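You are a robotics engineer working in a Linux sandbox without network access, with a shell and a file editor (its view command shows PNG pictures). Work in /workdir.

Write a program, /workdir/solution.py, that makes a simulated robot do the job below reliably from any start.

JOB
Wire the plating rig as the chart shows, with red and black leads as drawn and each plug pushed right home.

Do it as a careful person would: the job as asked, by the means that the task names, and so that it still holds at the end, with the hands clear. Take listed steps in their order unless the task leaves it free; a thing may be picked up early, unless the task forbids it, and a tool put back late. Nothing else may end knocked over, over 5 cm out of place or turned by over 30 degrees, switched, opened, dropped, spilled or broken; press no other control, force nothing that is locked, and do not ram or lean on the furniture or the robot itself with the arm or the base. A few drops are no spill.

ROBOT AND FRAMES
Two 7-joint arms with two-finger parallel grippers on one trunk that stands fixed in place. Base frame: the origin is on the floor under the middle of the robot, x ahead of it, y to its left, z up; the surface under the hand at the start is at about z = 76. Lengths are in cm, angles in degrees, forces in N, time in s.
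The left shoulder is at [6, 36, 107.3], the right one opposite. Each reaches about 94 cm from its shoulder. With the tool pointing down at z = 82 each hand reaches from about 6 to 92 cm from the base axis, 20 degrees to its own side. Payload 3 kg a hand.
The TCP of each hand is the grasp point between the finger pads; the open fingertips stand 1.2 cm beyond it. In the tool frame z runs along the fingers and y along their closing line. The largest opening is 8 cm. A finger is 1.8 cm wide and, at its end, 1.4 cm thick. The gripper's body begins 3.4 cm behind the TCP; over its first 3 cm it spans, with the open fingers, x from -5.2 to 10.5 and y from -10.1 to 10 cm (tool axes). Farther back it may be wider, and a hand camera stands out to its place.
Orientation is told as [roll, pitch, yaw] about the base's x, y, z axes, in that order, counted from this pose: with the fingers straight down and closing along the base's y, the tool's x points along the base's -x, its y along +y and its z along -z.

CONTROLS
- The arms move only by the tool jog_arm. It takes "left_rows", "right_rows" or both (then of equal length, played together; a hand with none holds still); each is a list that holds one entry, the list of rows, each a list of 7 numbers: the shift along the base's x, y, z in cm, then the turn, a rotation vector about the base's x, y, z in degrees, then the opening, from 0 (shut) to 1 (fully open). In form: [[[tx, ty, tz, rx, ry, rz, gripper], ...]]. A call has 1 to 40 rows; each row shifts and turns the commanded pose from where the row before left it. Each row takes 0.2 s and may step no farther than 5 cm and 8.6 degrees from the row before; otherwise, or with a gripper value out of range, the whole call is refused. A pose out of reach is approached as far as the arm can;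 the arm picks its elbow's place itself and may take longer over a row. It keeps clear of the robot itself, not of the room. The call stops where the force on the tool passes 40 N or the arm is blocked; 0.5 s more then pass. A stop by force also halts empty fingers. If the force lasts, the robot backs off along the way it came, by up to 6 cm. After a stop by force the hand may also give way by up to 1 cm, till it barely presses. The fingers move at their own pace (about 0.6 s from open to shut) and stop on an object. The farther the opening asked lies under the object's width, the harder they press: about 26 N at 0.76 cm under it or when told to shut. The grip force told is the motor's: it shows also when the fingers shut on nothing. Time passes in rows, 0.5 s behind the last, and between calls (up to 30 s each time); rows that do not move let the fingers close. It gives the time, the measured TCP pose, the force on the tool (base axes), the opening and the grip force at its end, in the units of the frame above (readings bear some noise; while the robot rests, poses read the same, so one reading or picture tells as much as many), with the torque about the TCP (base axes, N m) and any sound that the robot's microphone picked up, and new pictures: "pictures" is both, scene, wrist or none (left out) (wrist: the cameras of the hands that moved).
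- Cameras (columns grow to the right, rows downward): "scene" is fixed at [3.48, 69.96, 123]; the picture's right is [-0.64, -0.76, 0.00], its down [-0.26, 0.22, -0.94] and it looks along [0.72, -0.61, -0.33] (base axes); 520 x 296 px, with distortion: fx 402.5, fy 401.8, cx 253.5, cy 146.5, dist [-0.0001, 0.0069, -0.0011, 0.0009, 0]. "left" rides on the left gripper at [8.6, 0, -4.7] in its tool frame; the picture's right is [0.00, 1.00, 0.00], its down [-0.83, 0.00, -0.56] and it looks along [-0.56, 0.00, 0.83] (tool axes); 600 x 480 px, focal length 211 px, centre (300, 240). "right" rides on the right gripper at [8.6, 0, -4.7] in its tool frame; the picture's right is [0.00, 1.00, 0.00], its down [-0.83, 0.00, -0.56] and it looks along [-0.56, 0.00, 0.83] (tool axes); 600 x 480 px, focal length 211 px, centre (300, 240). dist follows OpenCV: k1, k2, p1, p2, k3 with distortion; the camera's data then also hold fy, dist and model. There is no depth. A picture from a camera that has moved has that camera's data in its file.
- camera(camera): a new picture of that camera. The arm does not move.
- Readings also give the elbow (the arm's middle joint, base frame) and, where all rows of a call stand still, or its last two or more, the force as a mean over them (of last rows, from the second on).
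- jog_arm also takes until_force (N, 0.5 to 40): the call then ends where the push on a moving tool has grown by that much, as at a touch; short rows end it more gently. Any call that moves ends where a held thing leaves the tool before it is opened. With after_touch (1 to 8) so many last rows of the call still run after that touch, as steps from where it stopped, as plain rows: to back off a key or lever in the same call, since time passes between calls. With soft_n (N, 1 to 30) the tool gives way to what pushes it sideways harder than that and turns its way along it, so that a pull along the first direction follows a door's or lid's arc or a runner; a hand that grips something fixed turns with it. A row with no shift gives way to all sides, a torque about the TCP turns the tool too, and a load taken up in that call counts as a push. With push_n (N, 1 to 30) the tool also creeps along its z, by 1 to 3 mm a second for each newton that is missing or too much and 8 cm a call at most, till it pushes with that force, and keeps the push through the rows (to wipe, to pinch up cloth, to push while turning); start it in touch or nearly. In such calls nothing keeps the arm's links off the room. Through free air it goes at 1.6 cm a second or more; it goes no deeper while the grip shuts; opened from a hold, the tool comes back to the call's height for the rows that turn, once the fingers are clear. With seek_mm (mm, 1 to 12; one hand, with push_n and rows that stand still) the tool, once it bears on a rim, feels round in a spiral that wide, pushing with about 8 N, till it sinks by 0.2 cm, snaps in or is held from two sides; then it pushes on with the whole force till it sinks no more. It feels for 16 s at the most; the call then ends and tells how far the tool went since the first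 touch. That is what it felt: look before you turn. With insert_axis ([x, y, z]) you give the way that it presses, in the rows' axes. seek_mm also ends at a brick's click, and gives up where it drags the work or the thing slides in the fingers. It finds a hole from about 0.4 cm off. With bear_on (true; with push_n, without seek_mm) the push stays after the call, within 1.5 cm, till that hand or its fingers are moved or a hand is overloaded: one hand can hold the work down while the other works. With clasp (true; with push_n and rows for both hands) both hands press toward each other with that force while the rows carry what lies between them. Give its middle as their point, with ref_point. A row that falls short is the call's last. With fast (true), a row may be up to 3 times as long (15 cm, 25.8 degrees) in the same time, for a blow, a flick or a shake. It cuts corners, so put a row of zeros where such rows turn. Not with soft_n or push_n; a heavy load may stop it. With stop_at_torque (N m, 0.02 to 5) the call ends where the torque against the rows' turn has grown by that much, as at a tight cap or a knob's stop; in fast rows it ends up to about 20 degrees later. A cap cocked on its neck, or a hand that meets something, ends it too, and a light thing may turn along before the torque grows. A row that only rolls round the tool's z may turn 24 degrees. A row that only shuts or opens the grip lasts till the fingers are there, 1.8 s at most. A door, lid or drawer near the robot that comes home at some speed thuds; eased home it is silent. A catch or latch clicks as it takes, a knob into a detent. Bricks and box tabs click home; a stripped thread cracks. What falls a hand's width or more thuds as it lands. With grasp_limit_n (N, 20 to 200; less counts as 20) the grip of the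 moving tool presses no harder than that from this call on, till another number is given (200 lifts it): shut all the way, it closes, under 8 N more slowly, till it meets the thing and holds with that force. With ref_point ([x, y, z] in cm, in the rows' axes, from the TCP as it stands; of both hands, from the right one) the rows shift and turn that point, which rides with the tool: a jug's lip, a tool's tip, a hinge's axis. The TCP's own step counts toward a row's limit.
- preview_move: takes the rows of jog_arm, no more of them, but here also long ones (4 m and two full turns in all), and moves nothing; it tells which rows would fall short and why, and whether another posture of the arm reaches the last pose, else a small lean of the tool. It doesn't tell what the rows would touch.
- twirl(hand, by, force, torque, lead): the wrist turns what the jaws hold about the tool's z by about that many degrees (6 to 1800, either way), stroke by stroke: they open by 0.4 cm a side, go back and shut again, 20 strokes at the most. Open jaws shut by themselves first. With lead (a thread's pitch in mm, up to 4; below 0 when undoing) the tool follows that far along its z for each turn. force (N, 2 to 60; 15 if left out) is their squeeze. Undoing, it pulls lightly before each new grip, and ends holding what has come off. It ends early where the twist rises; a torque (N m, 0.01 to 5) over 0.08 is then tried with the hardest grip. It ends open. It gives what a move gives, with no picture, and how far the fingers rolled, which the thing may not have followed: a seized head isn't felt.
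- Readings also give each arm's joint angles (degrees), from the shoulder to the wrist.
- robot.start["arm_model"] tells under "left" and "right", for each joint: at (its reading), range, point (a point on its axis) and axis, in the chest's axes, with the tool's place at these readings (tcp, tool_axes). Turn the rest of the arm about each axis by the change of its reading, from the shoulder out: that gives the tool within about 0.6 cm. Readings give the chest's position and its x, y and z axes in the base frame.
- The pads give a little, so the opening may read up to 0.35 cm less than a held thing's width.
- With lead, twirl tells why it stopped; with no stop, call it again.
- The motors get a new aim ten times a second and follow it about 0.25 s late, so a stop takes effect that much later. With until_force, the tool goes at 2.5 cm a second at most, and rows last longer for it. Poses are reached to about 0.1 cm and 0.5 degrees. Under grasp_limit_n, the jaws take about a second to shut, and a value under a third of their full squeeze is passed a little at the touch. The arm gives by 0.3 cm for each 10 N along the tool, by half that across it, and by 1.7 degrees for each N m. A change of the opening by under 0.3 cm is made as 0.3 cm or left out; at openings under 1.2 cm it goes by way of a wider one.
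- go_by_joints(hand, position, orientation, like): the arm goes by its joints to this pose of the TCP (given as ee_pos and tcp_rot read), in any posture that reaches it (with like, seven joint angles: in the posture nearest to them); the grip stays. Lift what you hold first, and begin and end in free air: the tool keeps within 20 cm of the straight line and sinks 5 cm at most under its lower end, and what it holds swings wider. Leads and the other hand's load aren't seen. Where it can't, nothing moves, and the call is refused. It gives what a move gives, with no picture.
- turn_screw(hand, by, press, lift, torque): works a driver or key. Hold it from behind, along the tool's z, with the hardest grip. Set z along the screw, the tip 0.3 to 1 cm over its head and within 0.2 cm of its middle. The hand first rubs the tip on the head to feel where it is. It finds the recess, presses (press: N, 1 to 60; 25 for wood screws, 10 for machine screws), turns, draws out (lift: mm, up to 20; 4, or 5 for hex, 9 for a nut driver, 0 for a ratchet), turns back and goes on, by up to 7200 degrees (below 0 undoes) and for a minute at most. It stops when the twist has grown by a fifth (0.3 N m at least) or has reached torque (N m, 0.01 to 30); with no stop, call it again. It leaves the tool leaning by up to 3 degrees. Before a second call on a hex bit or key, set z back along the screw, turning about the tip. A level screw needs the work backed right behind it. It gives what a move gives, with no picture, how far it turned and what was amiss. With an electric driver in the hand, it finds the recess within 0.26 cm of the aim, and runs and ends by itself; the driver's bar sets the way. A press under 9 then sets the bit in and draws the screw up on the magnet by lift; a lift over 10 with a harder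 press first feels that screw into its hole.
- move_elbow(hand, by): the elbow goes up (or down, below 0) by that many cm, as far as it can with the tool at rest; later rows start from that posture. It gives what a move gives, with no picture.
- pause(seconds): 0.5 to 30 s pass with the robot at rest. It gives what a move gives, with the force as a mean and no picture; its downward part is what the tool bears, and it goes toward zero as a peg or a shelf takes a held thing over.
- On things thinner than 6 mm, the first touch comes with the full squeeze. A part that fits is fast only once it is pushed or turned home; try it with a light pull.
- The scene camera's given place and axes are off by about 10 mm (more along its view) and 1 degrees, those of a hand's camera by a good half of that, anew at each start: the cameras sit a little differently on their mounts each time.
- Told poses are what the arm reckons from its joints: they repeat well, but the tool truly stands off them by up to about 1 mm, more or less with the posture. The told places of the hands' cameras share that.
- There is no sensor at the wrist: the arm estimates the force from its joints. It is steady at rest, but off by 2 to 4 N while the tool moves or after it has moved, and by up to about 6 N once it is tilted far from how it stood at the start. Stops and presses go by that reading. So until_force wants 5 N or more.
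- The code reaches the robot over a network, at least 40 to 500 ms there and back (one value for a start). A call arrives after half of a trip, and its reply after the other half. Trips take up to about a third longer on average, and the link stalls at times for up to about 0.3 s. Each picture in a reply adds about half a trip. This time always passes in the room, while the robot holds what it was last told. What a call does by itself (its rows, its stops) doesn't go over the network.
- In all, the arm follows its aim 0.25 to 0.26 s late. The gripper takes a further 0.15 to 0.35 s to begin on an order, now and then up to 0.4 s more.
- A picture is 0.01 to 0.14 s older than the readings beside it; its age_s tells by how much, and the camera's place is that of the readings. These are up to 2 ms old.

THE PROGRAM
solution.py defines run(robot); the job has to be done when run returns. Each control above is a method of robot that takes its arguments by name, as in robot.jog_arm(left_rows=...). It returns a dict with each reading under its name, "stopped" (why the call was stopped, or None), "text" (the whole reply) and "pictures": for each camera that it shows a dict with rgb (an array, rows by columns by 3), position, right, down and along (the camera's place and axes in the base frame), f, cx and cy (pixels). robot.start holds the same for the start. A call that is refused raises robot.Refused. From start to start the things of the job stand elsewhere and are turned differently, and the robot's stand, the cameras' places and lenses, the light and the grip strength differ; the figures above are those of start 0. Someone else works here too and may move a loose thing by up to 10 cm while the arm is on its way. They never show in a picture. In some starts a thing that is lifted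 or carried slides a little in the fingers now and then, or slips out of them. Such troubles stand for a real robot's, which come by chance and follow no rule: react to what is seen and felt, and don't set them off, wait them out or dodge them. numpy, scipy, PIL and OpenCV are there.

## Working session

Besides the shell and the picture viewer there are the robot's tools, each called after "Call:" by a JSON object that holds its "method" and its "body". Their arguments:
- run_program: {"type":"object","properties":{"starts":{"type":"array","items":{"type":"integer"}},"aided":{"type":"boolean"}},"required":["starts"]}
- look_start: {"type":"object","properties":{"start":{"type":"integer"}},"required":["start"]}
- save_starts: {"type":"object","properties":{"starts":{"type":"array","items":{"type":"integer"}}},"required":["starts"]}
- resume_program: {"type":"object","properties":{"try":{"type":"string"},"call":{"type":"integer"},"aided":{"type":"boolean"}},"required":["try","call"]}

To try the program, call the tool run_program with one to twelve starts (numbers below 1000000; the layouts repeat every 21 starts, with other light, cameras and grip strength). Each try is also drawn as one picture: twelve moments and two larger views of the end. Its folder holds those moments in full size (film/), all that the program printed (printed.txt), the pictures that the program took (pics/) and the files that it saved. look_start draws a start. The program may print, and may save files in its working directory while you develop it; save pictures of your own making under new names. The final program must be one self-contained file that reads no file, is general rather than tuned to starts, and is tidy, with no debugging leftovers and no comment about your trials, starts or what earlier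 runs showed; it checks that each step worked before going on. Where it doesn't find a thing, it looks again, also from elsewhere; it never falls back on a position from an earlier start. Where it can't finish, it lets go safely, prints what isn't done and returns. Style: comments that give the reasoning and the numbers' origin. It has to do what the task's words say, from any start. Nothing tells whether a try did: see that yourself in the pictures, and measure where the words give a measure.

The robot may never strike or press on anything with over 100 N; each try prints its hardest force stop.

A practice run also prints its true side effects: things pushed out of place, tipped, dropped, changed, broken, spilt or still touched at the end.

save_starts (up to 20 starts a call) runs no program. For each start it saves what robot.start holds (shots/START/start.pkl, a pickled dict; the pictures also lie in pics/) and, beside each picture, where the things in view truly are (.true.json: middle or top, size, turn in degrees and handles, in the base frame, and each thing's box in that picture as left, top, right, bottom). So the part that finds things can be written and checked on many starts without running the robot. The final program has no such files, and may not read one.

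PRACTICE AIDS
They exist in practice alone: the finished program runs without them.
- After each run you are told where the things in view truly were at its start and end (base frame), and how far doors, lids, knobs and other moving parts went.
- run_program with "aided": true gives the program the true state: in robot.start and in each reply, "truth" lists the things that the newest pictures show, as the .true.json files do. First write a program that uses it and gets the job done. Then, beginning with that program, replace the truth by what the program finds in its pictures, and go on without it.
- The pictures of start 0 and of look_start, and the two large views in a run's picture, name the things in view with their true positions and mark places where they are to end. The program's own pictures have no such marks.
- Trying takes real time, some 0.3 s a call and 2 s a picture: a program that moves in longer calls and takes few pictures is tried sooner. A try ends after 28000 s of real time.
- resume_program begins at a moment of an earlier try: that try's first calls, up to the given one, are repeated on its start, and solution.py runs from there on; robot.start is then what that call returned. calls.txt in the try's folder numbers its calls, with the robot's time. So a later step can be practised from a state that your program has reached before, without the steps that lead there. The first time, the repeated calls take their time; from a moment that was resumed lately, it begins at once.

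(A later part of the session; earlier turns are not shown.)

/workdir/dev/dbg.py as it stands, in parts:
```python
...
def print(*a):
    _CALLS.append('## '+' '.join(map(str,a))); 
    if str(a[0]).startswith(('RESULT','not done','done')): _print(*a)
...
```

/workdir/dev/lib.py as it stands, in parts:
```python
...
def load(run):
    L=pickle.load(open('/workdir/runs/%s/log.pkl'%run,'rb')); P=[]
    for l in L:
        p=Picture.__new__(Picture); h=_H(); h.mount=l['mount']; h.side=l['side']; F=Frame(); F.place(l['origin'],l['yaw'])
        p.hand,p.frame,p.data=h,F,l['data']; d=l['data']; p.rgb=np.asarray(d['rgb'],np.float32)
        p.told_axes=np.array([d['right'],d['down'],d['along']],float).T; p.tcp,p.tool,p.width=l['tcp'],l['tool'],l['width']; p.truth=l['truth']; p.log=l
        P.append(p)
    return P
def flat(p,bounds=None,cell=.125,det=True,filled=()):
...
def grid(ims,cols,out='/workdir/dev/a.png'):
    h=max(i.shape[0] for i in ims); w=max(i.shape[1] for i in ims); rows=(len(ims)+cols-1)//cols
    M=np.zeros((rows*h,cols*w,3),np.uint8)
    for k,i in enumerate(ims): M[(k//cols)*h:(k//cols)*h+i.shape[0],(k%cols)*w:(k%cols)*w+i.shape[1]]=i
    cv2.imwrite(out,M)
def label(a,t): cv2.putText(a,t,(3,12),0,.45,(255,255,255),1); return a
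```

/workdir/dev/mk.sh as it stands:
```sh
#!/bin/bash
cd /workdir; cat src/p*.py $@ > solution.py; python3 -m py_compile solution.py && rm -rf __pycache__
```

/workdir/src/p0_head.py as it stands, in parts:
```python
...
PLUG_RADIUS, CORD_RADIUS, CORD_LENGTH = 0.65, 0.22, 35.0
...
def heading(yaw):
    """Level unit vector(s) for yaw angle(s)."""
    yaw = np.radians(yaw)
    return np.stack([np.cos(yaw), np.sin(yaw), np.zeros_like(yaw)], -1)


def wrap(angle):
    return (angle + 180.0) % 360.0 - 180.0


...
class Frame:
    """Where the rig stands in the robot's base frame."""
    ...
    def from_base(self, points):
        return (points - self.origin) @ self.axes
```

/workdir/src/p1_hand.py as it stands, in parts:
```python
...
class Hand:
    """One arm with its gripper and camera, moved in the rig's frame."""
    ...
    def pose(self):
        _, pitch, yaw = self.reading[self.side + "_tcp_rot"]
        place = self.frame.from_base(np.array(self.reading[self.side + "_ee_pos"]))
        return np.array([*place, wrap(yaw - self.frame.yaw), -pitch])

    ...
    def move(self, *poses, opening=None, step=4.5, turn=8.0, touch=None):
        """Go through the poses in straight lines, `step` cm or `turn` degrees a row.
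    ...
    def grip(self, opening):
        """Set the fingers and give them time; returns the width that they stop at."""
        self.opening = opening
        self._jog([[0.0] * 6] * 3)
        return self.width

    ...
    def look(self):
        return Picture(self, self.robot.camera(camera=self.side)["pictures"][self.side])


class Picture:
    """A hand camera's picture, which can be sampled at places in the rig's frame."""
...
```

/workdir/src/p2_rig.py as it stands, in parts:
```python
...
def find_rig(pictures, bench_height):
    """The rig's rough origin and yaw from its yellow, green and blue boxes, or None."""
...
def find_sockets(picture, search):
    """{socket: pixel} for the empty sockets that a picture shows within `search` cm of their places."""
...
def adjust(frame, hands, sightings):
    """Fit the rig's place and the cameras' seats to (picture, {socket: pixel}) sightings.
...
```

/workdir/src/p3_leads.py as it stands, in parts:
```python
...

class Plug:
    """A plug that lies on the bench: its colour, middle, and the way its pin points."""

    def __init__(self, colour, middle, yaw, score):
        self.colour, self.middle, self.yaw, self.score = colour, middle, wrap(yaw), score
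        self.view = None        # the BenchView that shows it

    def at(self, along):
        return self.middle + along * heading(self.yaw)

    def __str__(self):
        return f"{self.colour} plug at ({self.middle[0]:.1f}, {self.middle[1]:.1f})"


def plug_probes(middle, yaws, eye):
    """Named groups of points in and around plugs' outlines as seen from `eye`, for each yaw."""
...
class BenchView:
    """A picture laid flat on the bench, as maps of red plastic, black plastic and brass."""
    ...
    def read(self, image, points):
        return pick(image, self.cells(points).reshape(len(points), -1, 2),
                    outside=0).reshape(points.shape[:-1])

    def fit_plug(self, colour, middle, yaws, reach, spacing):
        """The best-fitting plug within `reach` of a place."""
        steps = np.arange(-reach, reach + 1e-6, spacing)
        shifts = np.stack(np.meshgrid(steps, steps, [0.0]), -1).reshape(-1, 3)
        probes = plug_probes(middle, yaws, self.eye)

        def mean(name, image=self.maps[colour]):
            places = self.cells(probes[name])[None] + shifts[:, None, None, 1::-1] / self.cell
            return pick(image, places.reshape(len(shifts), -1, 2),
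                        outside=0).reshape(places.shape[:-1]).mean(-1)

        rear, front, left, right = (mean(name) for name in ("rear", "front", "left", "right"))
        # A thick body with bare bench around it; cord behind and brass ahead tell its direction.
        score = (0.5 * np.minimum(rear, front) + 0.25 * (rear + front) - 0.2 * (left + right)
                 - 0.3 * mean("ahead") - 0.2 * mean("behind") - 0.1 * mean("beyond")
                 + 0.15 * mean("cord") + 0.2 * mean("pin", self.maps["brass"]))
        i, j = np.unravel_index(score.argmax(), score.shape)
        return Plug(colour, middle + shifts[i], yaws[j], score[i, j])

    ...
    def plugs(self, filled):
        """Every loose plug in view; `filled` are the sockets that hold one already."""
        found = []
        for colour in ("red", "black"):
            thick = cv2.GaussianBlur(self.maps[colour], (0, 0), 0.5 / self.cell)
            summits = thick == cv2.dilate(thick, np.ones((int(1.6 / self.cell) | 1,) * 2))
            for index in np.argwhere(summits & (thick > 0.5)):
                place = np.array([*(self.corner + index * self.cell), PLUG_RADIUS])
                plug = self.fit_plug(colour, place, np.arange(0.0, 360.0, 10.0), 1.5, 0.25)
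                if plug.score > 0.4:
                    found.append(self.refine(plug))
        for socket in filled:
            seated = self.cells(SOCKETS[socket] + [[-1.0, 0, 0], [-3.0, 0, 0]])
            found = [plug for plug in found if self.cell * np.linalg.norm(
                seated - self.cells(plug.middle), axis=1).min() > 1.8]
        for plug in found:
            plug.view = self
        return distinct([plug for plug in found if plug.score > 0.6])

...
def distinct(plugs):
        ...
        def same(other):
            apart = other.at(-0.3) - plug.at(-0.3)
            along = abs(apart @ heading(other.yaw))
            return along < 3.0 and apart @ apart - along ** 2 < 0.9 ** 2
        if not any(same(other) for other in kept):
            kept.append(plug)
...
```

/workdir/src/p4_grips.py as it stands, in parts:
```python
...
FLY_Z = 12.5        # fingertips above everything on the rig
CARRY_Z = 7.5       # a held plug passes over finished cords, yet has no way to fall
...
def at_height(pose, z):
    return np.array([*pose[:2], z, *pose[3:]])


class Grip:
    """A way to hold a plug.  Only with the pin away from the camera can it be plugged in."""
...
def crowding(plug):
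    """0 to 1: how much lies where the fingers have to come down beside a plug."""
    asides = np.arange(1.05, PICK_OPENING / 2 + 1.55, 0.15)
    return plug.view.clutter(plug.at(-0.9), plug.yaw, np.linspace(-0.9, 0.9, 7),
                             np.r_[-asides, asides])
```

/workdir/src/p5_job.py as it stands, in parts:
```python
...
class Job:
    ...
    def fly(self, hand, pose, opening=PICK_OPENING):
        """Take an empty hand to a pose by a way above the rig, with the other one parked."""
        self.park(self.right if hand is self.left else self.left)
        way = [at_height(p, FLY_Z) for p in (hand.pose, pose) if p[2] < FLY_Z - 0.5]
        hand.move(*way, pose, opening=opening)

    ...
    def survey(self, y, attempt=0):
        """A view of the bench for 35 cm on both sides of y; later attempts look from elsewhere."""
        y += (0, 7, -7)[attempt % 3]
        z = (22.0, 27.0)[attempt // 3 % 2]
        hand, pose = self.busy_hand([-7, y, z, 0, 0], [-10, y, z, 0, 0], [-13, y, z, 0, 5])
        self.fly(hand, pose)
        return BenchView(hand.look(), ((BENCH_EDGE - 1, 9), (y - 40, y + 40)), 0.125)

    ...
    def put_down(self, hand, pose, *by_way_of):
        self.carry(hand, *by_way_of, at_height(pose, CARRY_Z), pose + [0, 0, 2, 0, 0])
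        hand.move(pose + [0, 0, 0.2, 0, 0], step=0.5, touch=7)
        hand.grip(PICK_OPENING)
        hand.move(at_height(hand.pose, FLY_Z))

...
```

View /workdir/dev/a.png

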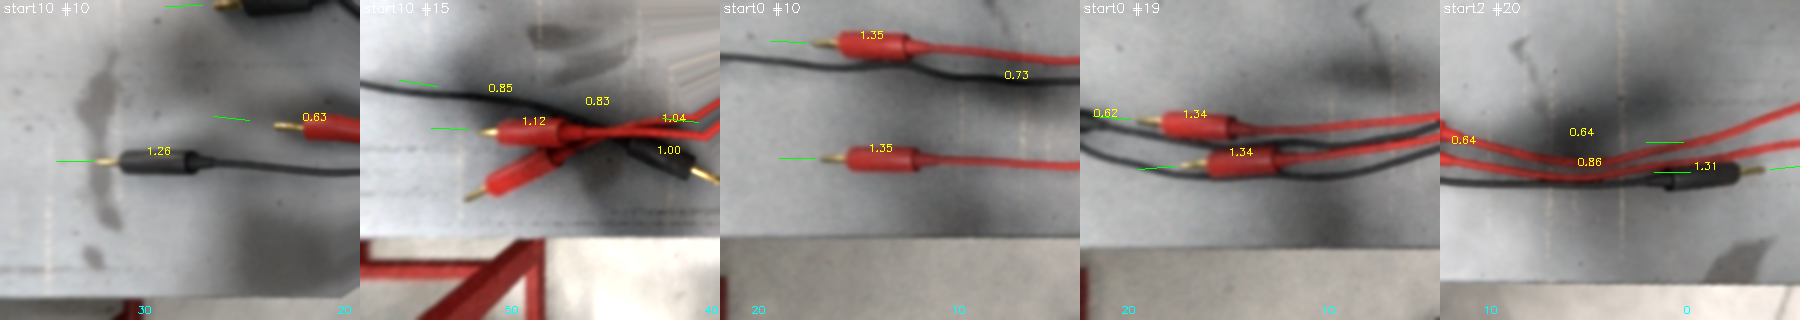

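```bash
cd /workdir; cat >> dev/lib.py <<'E'
def true_plugs(p):
    out=[]; T=p.truth or []
    ends=[np.array(c) for t in T if t['name'].endswith('lead') for c in t['corners']]
    for t in T:
        if t['name'].endswith('plug'):
            c=np.array(t['centre']); yaw=None
            if ends:
                e=min(ends,key=lambda e:abs(np.linalg.norm(e-c)-2.7))
                if abs(np.linalg.norm(e-c)-2.7)<.25: d=c-e; yaw=np.degrees(np.arctan2(d[1],d[0]))-p.frame.yaw
            out.append((t['name'].split()[0],p.frame.from_base(c),yaw))
    return out
def start_pics(i):
    class R: pass
    r=R(); r.start=pickle.load(open('/workdir/shots/%d/start.pkl'%i,'rb'))
    F=Frame(); H=[Hand(r,s,F) for s in('left','right')]
    P=[Picture(h,r.start['pictures'][h.side]) for h in H]
    F.place(*find_rig(P,76))
    for s in (4,2,1): adjust(F,H,[(p,find_sockets(p,s)) for p in P])
    T=[t for c in ['scene','left','right'] for t in json.load(open('/workdir/shots/%d/pics/000_%s.true.json'%(i,c)))['things']]
    for p in P: p.truth=list({tuple(t['centre']):t for t in T}.values())
    return P
E
python3 - <<'E'
s=open('/workdir/src/p3_leads.py').read()
old=s[s.index("            summits = thick =="):s.index("                if plug.score > 0.4:")]
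new='''            block = round(1.5 / self.cell)
            near = cv2.dilate(thick, np.ones((block, block)))[::block, ::block]
            for index in np.argwhere(near > 0.5):
                place = np.array([*(self.corner + index * block * self.cell), PLUG_RADIUS])
                plug = self.fit_plug(colour, place, np.arange(0.0, 360.0, 10.0), 0.75, 0.25)
'''
s=s.replace(old,new)
open('/workdir/src/p3_leads.py','w').write(s)
E
cat > dev/feat.py <<'E'
exec(open('/workdir/dev/lib.py').read())
rows=[];meta=[];miss=0;tot=0;t0=time.time()
def pics():
    for run in sys.argv[1:]:
        if run=='starts':
            for i in range(21):
                for p in start_pics(i): yield 's%d'%i,0,p
        else:
            for k,p in enumerate(load(run)):
                if 7<k<36: yield run,k,p
for run,k,p in pics():
    c=p.frame.from_base(p.tcp); close=c[2]<15
    v=BenchView(p,((c[0]-9,c[0]+9),(c[1]-9,c[1]+9)),.08) if close else BenchView(p,((-21,9),(c[1]-27,c[1]+27)),.125)
    T=true_plugs(p); pl=v.plugs(()); tol=1.6 if run[0]=='s' else .8
    used=set()
    for q in pl:
        pr=plug_probes(q.middle,np.array([q.yaw]),v.eye)
        if v.read(v.visible,np.concatenate([pr['pin'],pr['rear'],pr['behind']],1)).min()<.9: continue
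        ok=[i for i,(col,m,yaw) in enumerate(T) if col==q.colour and np.linalg.norm((m-q.middle)[:2])<tol and (yaw is None or abs(wrap(yaw-q.yaw))<25)]
        used|=set(ok)
        f={n:v.read(v.maps[q.colour],x).mean() for n,x in pr.items()}; f['brass']=v.read(v.maps['brass'],pr['pin']).mean(); f['score']=q.score
        rows.append(f); meta.append((bool(ok),q.colour,close,run,k,np.round(q.middle[:2],1).tolist()))
    for i,(col,m,yaw) in enumerate(T):
        if v.read(v.visible,np.array([[m+[0,d,0] for d in(-3.5,0,3.5)]])).min()>.9:
            tot+=1
            if i not in used: miss+=1; print('miss',run,k,col,np.round(m,1),yaw)
print(miss,tot,time.time()-t0)
pickle.dump((rows,meta),open('dev/feat.pkl','wb'))
ok=np.array([m[0] for m in meta])
for n in rows[0]:
    x=np.array([r[n] for r in rows]); print('%7s'%n,'true',np.round(np.percentile(x[ok],[0,1,5,50,95,99]),2),'false',np.round(np.percentile(x[~ok],[1,5,50,95,99,100]),2))
print(ok.sum(),(~ok).sum())
E
python3 dev/feat.py 007_start0 007_start2 007_start10 007_start20 starts | tail -32
```

```text
miss 007_start0 14 black [-9.2 35.7  0.7] -38.93600505408747
miss 007_start0 18 black [-9.5 35.4  0.7] -47.95779851576537
miss 007_start0 21 black [-9.5 35.4  0.7] -47.95779851576537
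miss 007_start0 24 black [-9.5 35.4  0.7] -47.95779851576537
miss 007_start0 27 black [-9.5 35.4  0.7] -47.95779851576537
miss 007_start0 32 red [-7.1 49.2  0.8] 46.52378970280376
miss 007_start0 35 red [-7.1 49.2  0.8] 46.52378970280376
miss 007_start2 10 red [-8.3 15.   0.5] 79.53897947397353
miss s14 0 red [-2.   8.6  1. ] 37.40261565547992
9 542 53.79995131492615
   rear true [0.54 0.68 0.77 0.99 1.   1.  ] false [0.5  0.56 0.8  0.98 1.   1.  ]
  front true [0.77 0.82 0.88 1.   1.   1.  ] false [0.52 0.56 0.75 0.97 1.   1.  ]
   left true [0.   0.   0.   0.   0.74 1.  ] false [0.   0.   0.03 0.34 0.43 0.58]
  right true [0.   0.   0.   0.   0.45 0.97] false [0.   0.   0.05 0.35 0.91 0.96]
  ahead true [0.   0.   0.   0.   0.25 0.31] false [0.   0.   0.11 0.62 0.73 0.91]
 behind true [0.   0.   0.   0.01 0.5  0.5 ] false [0.   0.   0.12 0.52 0.56 0.58]
   cord true [0.28 0.45 0.67 0.98 1.   1.  ] false [0.14 0.7  0.99 1.   1.   1.  ]
    pin true [0.   0.   0.   0.04 0.47 0.73] false [0.   0.   0.75 1.   1.   1.  ]
 beyond true [0.   0.   0.   0.   0.   0.07] false [0.   0.   0.06 0.91 1.   1.  ]
  brass true [0.02 0.1  0.25 0.81 0.99 1.  ] false [0.   0.   0.06 0.85 0.98 1.  ]
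  score true [0.76 0.87 0.95 1.19 1.34 1.35] false [0.61 0.63 0.72 1.11 1.28 1.34]
548 133
```

```bash
cd /workdir; python3 - <<'E'
s=open('dev/lib.py').read()
s=s.replace("""    ends=[np.array(c) for t in T if t['name'].endswith('lead') for c in t['corners']]
""","")
s=s.replace("""            if ends:
                e=min(ends,key=lambda e:abs(np.linalg.norm(e-c)-2.7))
                if abs(np.linalg.norm(e-c)-2.7)<.25: d=c-e; yaw=np.degrees(np.arctan2(d[1],d[0]))-p.frame.yaw
""","""            ends={tuple(e) for u in T if u['name']==t['name'].split()[0]+' lead' for e in u['corners'] if abs(np.linalg.norm(np.array(e)-c)-2.7)<.2}
            if len(ends)==1: d=c-np.array(list(ends)[0]); yaw=np.degrees(np.arctan2(d[1],d[0]))-p.frame.yaw
""")
open('dev/lib.py','w').write(s)
E
python3 dev/feat.py 007_start0 007_start2 007_start10 007_start20 starts | tail -16; cat > dev/feat2.py <<'E'
import pickle,numpy as np
from scipy.optimize import minimize
rows,meta=pickle.load(open('dev/feat.pkl','rb')); ok=np.array([m[0] for m in meta])
names=[n for n in rows[0] if n!='score']; X=np.array([[r[n] for n in names] for r in rows])
f=lambda w:np.logaddexp(0,-(2*ok-1)*(X@w[:-1]+w[-1])).sum()+.05*w[:-1]@w[:-1]
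w=minimize(f,np.zeros(len(names)+1)).x; print(dict(zip(names+['b'],np.round(w,1).tolist())))
s=X@w[:-1]+w[-1]
for i in np.argsort(np.where(ok,s,-s))[:12]: print(meta[i],round(s[i],1),np.round(X[i],2).tolist(),round(float(rows[i]['score']),2))
E
python3 dev/feat2.py
```

```text
miss 007_start2 10 red [-8.3 15.   0.5] 79.53897947397353
miss s14 0 red [-2.   8.6  1. ] 37.40261565547992
2 542 54.54233503341675
   rear true [0.54 0.68 0.77 0.99 1.   1.  ] false [0.49 0.56 0.75 0.92 0.97 0.98]
  front true [0.77 0.82 0.89 1.   1.   1.  ] false [0.52 0.56 0.73 0.94 0.96 0.97]
   left true [0.   0.   0.   0.   0.73 1.  ] false [0.   0.   0.02 0.29 0.41 0.58]
  right true [0.   0.   0.   0.   0.44 0.97] false [0.   0.   0.06 0.36 0.92 0.96]
  ahead true [0.   0.   0.   0.   0.26 0.31] false [0.   0.   0.11 0.62 0.74 0.91]
 behind true [0.   0.   0.   0.01 0.5  0.55] false [0.   0.   0.12 0.51 0.53 0.55]
   cord true [0.28 0.45 0.68 0.98 1.   1.  ] false [0.14 0.68 0.98 1.   1.   1.  ]
    pin true [0.   0.   0.   0.04 0.46 0.73] false [0.  0.  0.8 1.  1.  1. ]
 beyond true [0.   0.   0.   0.   0.   0.07] false [0.   0.   0.08 0.92 1.   1.  ]
  brass true [0.02 0.1  0.25 0.81 0.99 1.  ] false [0.   0.   0.06 0.14 0.78 0.92]
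  score true [0.76 0.87 0.95 1.18 1.34 1.35] false [0.61 0.62 0.71 0.86 0.9  0.92]
560 121
{'rear': 4.7, 'front': 8.3, 'left': -1.6, 'right': -2.8, 'ahead': -6.7, 'behind': -2.7, 'cord': 0.5, 'pin': -3.4, 'beyond': -2.0, 'brass': 7.6, 'b': -10.5}
(False, 'black', np.True_, '007_start2', 15, [-14.3, 19.2]) 0.1 [0.6499999761581421, 0.6499999761581421, 0.0, 0.0, 0.7699999809265137, 0.0, 0.8899999856948853, 0.07999999821186066, 0.0, 0.9200000166893005] 0.74
(False, 'black', np.False_, '007_start2', 13, [-14.4, 19.3]) -0.9 [0.6600000262260437, 0.6600000262260437, 0.0, 0.0, 0.9100000262260437, 0.0, 1.0, 0.10999999940395355, 0.0, 0.8999999761581421] 0.72
(False, 'red', np.False_, '007_start0', 32, [-11.4, 37.8]) -1.0 [0.9800000190734863, 0.9700000286102295, 0.5799999833106995, 0.9599999785423279, 0.0, 0.019999999552965164, 0.0, 0.0, 0.0, 0.05999999865889549] 0.67
(True, 'black', np.False_, 's11', 0, [-3.2, -15.1]) 1.1 [0.550000011920929, 0.7699999809265137, 0.0, 0.0, 0.0, 0.0, 0.6200000047683716, 0.019999999552965164, 0.0, 0.28999999165534973] 0.76
(False, 'black', np.True_, '007_start2', 23, [-12.8, 5.5]) -1.4 [0.7200000286102295, 0.7099999785423279, 0.3799999952316284, 0.0, 0.029999999329447746, 0.0, 0.1599999964237213, 0.0, 0.0, 0.07000000029802322] 0.67
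(False, 'black', np.False_, '007_start0', 35, [-11.8, 32.7]) -1.4 [0.46000000834465027, 0.6899999976158142, 0.23999999463558197, 0.0, 0.0, 0.0, 1.0, 0.0, 0.0, 0.14000000059604645] 0.64
(False, 'red', np.False_, '007_start20', 21, [-5.6, -5.9]) -1.4 [0.75, 0.7300000190734863, 0.029999999329447746, 0.019999999552965164, 0.15000000596046448, 0.05000000074505806, 1.0, 0.0, 0.0, 0.009999999776482582] 0.83
(True, 'black', np.False_, 's10', 0, [-2.3, -16.7]) 1.5 [0.5400000214576721, 0.7900000214576721, 0.0, 0.0, 0.03999999910593033, 0.0, 0.6100000143051147, 0.10000000149011612, 0.0, 0.4000000059604645] 0.77
(False, 'black', np.True_, '007_start10', 15, [-15.5, 46.0]) -1.5 [0.8799999952316284, 0.6000000238418579, 0.30000001192092896, 0.0, 0.009999999776482582, 0.36000001430511475, 1.0, 0.0, 0.0, 0.10999999940395355] 0.7
(True, 'black', np.False_, 's0', 0, [-6.8, -16.6]) 1.8 [0.7099999785423279, 0.7699999809265137, 0.0, 0.0, 0.03999999910593033, 0.0, 0.6700000166893005, 0.05999999865889549, 0.0, 0.3400000035762787] 0.88
(False, 'red', np.True_, '007_start2', 10, [-9.0, 13.8]) -1.8 [0.6100000143051147, 0.6499999761581421, 0.0, 0.0, 0.0, 0.0, 0.9800000190734863, 0.029999999329447746, 0.0, 0.0] 0.77
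(False, 'black', np.True_, '007_start10', 18, [-15.4, 45.8]) -1.8 [0.8500000238418579, 0.5799999833106995, 0.25999999046325684, 0.0, 0.0, 0.41999998688697815, 0.9900000095367432, 0.0, 0.0, 0.10999999940395355] 0.69
```

```bash
cd /workdir; python3 - <<'E'
s=open('/workdir/src/p3_leads.py').read()
old=s[s.index("        rear, front, left, right = (mean"):s.index("        i, j = np.unravel_index(score.argmax()")]
new='''        # A thick body that ends where it should, with a brass pin ahead and a cord behind.  A
        # plug scores 0.9 to 1.6; stains and cords that lie side by side stay under that.
        rear, front = mean("rear"), mean("front")
        score = (0.4 * np.minimum(rear, front) + 0.2 * rear + 0.4 * front + 0.1 * mean("cord")
                 - 0.15 * (mean("left") + mean("right") + mean("beyond")) - 0.5 * mean("ahead")
                 - 0.25 * (mean("behind") + mean("pin")) + 0.5 * mean("pin", self.maps["brass"]))
'''
s=s.replace(old,new).replace("if plug.score > 0.4:","if plug.score > 0.55:").replace("if plug.score > 0.6])","if plug.score > PLUG_SCORE])")
s=s.replace("class Plug:","PLUG_SCORE = 0.7\n\n\nclass Plug:")
open('/workdir/src/p3_leads.py','w').write(s)
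s=open('dev/feat.py').read()
s=s.replace("        used|=set(ok)\n","""        used|=set(ok)
        if ok and run[0]!='s' and T[ok[0]][2] is not None and np.linalg.norm((q.middle-c)[:2])<(3 if close else 99):
            d=q.middle-T[ok[0]][1]; E[bool(close)].append([d@heading(q.yaw),d@heading(q.yaw+90),wrap(q.yaw-T[ok[0]][2])])
""").replace("rows=[];","E={True:[],False:[]};rows=[];")
s+="for c in E: print(c,len(E[c]),np.round(np.mean(E[c],0),2),np.round(np.std(E[c],0),2),np.round(np.abs(E[c]).max(0),2))\n"
open('dev/feat.py','w').write(s)
s=open('dev/feat2.py').read()
s=s.replace("s=X@w[:-1]+w[-1]","s=np.array([r['score'] for r in rows])-.9").replace("np.round(X[i],2).tolist()","np.round(X[i].astype(float),2).tolist()").replace(",round(s[i],1)","")
open('dev/feat2.py','w').write(s)
E
python3 dev/feat.py 007_start0 007_start2 007_start10 007_start20 starts | grep -v "^ *[a-z]* true" ; python3 dev/feat2.py
```

```text
miss 007_start2 10 red [-8.3 15.   0.5] 79.53897947397353
miss s14 0 red [-2.   8.6  1. ] 37.40261565547992
2 542 47.82963800430298
560 35
True 29 [-0.19  0.02 -1.5 ] [0.15 0.09 1.94] [0.51 0.24 4.26]
False 290 [-0.08  0.02 -0.02] [0.18 0.11 1.75] [0.61 0.45 9.17]
{'rear': 4.5, 'front': 10.4, 'left': -1.5, 'right': -3.5, 'ahead': -5.5, 'behind': -1.9, 'cord': 2.8, 'pin': -1.3, 'beyond': 0.3, 'brass': 5.0, 'b': -13.3}
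(True, 'black', np.False_, 's11', 0, [-3.2, -15.0]) [0.54, 0.77, 0.0, 0.0, 0.01, 0.0, 0.58, 0.0, 0.0, 0.36] 0.86
(False, 'red', np.False_, '007_start10', 12, [-11.4, 21.3]) [0.76, 0.79, 0.36, 1.0, 0.0, 0.2, 0.0, 0.01, 0.0, 0.85] 0.93
(True, 'black', np.False_, 's10', 0, [-2.3, -16.5]) [0.49, 0.86, 0.0, 0.0, 0.06, 0.0, 0.56, 0.03, 0.0, 0.51] 0.91
(False, 'red', np.False_, '007_start20', 15, [-3.7, 16.9]) [0.48, 0.65, 0.44, 1.0, 0.05, 0.01, 0.87, 0.06, 0.0, 0.97] 0.86
(True, 'black', np.False_, 's0', 0, [-6.8, -16.4]) [0.67, 0.86, 0.0, 0.0, 0.07, 0.0, 0.63, 0.03, 0.0, 0.38] 0.96
(False, 'red', np.False_, '007_start20', 12, [-3.7, 16.8]) [0.45, 0.63, 0.36, 1.0, 0.06, 0.0, 0.92, 0.12, 0.0, 0.97] 0.84
(False, 'red', np.False_, '007_start20', 16, [-3.7, 16.8]) [0.48, 0.62, 0.45, 1.0, 0.03, 0.0, 0.8, 0.11, 0.0, 0.93] 0.82
(False, 'black', np.True_, '007_start2', 15, [-14.3, 19.3]) [0.64, 0.66, 0.0, 0.0, 0.8, 0.0, 0.89, 0.03, 0.0, 0.98] 0.82
(False, 'red', np.False_, '007_start20', 8, [-3.7, 16.9]) [0.46, 0.65, 0.46, 1.0, 0.02, 0.0, 0.81, 0.08, 0.0, 0.91] 0.82
(False, 'red', np.False_, '007_start10', 25, [-15.3, 23.7]) [0.63, 0.42, 0.28, 0.42, 0.0, 0.0, 0.0, 0.02, 0.0, 0.92] 0.81
(True, 'black', np.False_, 's4', 0, [-6.4, -16.5]) [0.68, 0.86, 0.0, 0.0, 0.06, 0.0, 0.7, 0.34, 0.0, 0.57] 0.99
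(True, 'black', np.False_, 's2', 0, [-12.2, -12.9]) [0.75, 0.95, 0.0, 0.0, 0.02, 0.0, 0.75, 0.19, 0.0, 0.29] 0.99
```

```bash
cd /workdir; python3 - <<'E'
s=open('/workdir/src/p3_leads.py').read()
s=s.replace("PLUG_SCORE = 0.7","PLUG_SCORE = 0.82")
s=s.replace("""            return along < 3.0 and apart @ apart - along ** 2 < 0.9 ** 2
""","""            return (along < 3.0 and apart @ apart - along ** 2 < 0.9 ** 2
                    or np.linalg.norm(other.at(2.2) - plug.at(2.2)) < 0.9)
""")
open('/workdir/src/p3_leads.py','w').write(s)
E
cat > dev/res.py <<'E'


def resumed(robot, run, start):
    import pickle
    st=pickle.load(open('/workdir/shots/%d/start.pkl'%(start%21),'rb'))
    for k in st: robot.start.setdefault(k,st[k])
    r=robot.pause(seconds=.5); robot.start.update({k:v for k,v in r.items() if k!='pictures'})
    job=Job(robot); L=pickle.load(open('/workdir/runs/%s/log.pkl'%run,'rb'))
    job.frame.place(L[-1]['origin'],L[-1]['yaw'])
    for h in job.hands: h.mount=[l for l in L if l['side']==h.side][-1]['mount']
    return job
E
cat > dev/e4.py <<'E'


def run(robot):
    job=resumed(robot,'007_start0',0); h=job.left
    for n in range(3):
        plugs=[p for p in job.survey(15).plugs(()) if 0<p.yaw<180 and p.middle[1]<30]
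        plug=min(plugs,key=lambda p:abs(p.middle[1]-15)+.1*p.middle[0]); print(plug,crowding(plug))
        g=Grip(h,False,(22.,0.,22.)[n]); pose=g.pose(plug.middle,plug.yaw)
        job.fly(h,at_height(pose,FLY_Z)); h.look()
        h.move(pose+[0,0,2,0,0])
        for k in range(4):
            h.move(pose,step=.25,touch=6)
            over=h.pose[2]-pose[2]; print('over',round(over,2))
            if over<.15: break
            h.move(h.pose-[0,0,.12,0,0],step=.2)
            h.grip(5.6)
            h.move(pose+[0,0,2,0,0]); h.grip(2.3)
            h.move(at_height(pose,FLY_Z)); h.look(); h.move(pose+[0,0,2,0,0])
        print('width',h.grip(0))
        h.move(at_height(pose,CARRY_Z)); 
        e=g.pose([(-17,-8,-4)[n],72,.65],90)
        job.put_down(h,e,at_height(e,CARRY_Z)-[0,42,0,0,0])
    job.survey(15)
E
grep -n "" runs/007_start0/trace.txt | grep -v "^[0-9]*:##" | awk '{n++; if ($0 ~ /look left #18/) print n, $0}'; sed -n 58,62p runs/007_start0/calls.txt; dev/mk.sh dev/res.py dev/e4.py dev/dbg.py
```

```text
60 69:look left #18
58 112.0 s camera
59 114.9 s jog_arm
60 115.3 s camera
61 119.1 s jog_arm
62 119.5 s camera
```

Call:
{"method": "resume_program", "body": {"try": "007_start0", "call": 60, "aided": true}}

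```text
start 0: the program crashed; ended at 202 s after 43 calls; force stops 1, the hardest at 40 N; side effects: none; picture: runs/008_start0/film.png
truly, at the start (base frame, cm): red lead middle [62.9, -3.1, 76.3]; red plug middle [63.1, 17.1, 76.6], turned 179.0 degrees; red plug middle [62.8, -23.3, 76.6], turned 0.0 degrees; black lead middle [67.1, 8.1, 76.3]; black plug middle [68.5, 28.3, 76.6], turned 168.0 degrees; black plug middle [65.8, -12.1, 76.6], turned 4.0 degrees; red lead middle [67.9, -2.6, 76.3]; red plug middle [68.8, 17.5, 76.6], turned 177.0 degrees; red plug middle [67.3, -22.8, 76.6], turned -2.0 degrees; black lead middle [72.6, 6.7, 76.3]; black plug middle [72.9, 26.9, 76.6], turned -2.0 degrees; black plug middle [72.3, -13.4, 76.6], turned 178.0 degrees; red lead middle [71.9, -0.9, 76.6]; red plug middle [76.6, 18.7, 76.6], turned 165.0 degrees; red plug middle [70.5, -20.9, 76.6], turned 3.0 degrees
truly, at the end (base frame, cm): red lead middle [70.9, 57.6, 76.3]; red plug middle [67.0, 37.8, 76.7], turned 166.0 degrees; black lead middle [63.8, 21.1, 76.3]; black plug middle [69.7, 39.7, 76.6], turned -32.0 degrees; black plug middle [65.4, 1.4, 76.7], turned -168.0 degrees; red lead middle [62.3, 54.9, 76.3]; red plug middle [62.5, 34.7, 76.7], turned 169.0 degrees; black lead middle [68.2, 18.3, 76.3]; black plug middle [68.8, 36.5, 76.6], turned 144.0 degrees; black plug middle [76.8, 0.5, 76.7], turned 30.0 degrees; red lead middle [71.5, 54.7, 76.4]; red plug middle [70.8, 34.6, 76.7], turned 177.0 degrees; plating rig middle [82.8, 3.0, 81.1], turned -90.0 degrees; wiring chart middle [94.2, 29.5, 89.6], turned -90.0 degrees; left wing nut middle [98.0, 2.0, 81.1], turned to -0.0 degrees (shut 0.0, open 1440.0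); stud board middle [98.0, -2.0, 79.4], turned -90.0 degrees
truly, parts that move: left wing nut turns from 0 (shut) to 1440 (open) degrees: -0 at the start, -0 to -0 on the way, -0 at the end
Traceback (most recent call last):
  File "solution.py", line 933, in run
    try: _run0(robot)
         ~~~~~^^^^^^^
  File "solution.py", line 888, in run
    plug=min(plugs,key=lambda p:abs(p.middle[1]-15)+.1*p.middle[0]); print(plug,crowding(plug))
ValueError: min() iterable argument is empty
```

```bash
cd /workdir; cut -c1-150 runs/008_start0/trace.txt | grep -v "n[0-9]* {} ->" ; cat > dev/all.py <<'E'
# all pictures flattened: all.py run first last cols x0 x1 y0 y1 cell
exec(open('/workdir/dev/lib.py').read())
P=load(sys.argv[1]); a,b,cols=map(int,sys.argv[2:5]); v=list(map(float,sys.argv[5:]))
grid([label(flat(p,((v[0],v[1]),(v[2],v[3])),v[4],False)[0],'#%d'%k) for k,p in enumerate(P) if a<=k<=b],cols)
E
python3 dev/all.py 008_start0 0 20 4 -22 -4 0 42 .1
```

```text
look left #0
## red plug at (-15.4, 14.6) 1.0
look left #1
left n8 {'until_force': 6} -> [-15.34, 13.37, 2.06, 94.25, 22.0] w2.60 F[-1.3, 1.4, 1.9] t130.9 stopped in row 8 (left hand): the force on the tool ch
## over 0.49
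look left #2
left n8 {'until_force': 6} -> [-15.23, 13.42, 1.54, 93.85, 21.9] w2.30 F[-2.2, 0.1, 1.8] t143.5  
## over -0.03
## width 1.18
left n4 {'until_force': 7} -> [-16.96, 70.85, 1.8, 89.85, 22.0] w1.18 F[-3.2, 0.9, 3.1] t154.0  
look left #3
## red plug at (-12.6, 17.1) 1.0
look left #4
left n9 {'until_force': 6} -> [-12.53, 15.94, 1.66, 89.95, -0.0] w2.58 F[0.7, 1.5, 4.1] t170.7 stopped in row 9 (left hand): the force on the tool cha
## over 0.33
look left #5
left n9 {'until_force': 6} -> [-12.56, 15.95, 1.31, 90.35, -0.1] w2.27 F[-0.3, 0.2, 3.4] t183.9  
## over -0.02
## width 1.2
left n4 {'until_force': 7} -> [-7.96, 70.85, 1.54, 90.15, 0.2] w1.20 F[-1.1, -0.4, 1.1] t194.5  
look left #6
```

View /workdir/dev/a.png

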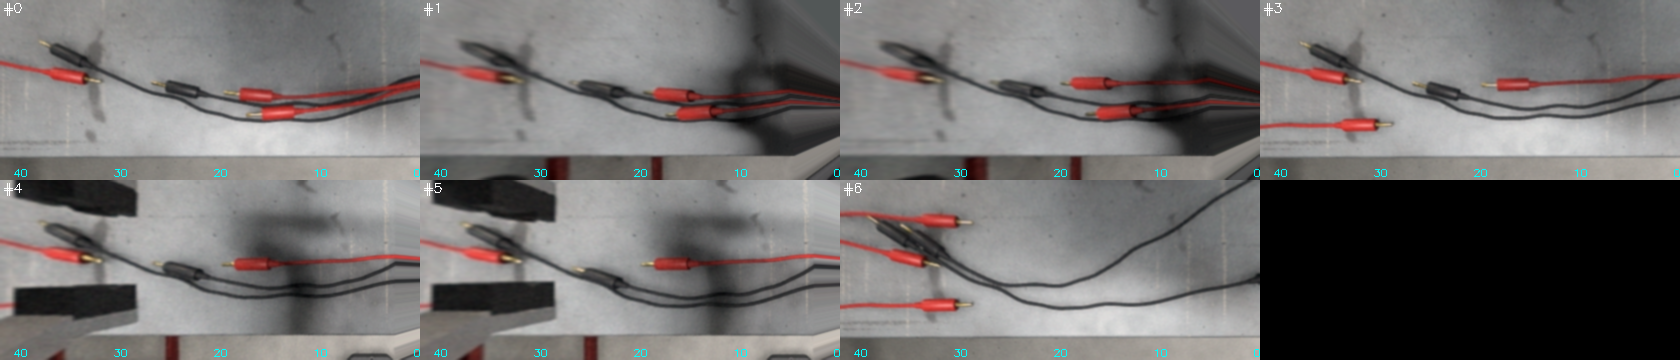

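```bash
cd /workdir; grep -n "40 N" runs/008_start0/trace.txt | cut -c1-400;  grep -m1 "40 N" runs/007_start0/trace.txt | cut -c80-700; grep -m1 "changed by" runs/008_start0/trace.txt | cut -c80-500
```

```text
9, 1.5] t75.0 stopped in row 5 (left hand): the force on the tool passed its limit at 40 N (the readings are from after the stop); the commanded pose is now the measured one 
1.4, 1.9] t130.9 stopped in row 8 (left hand): the force on the tool changed by as much as was asked; the commanded pose now lies on the row's line, as far along as the tool got 
```

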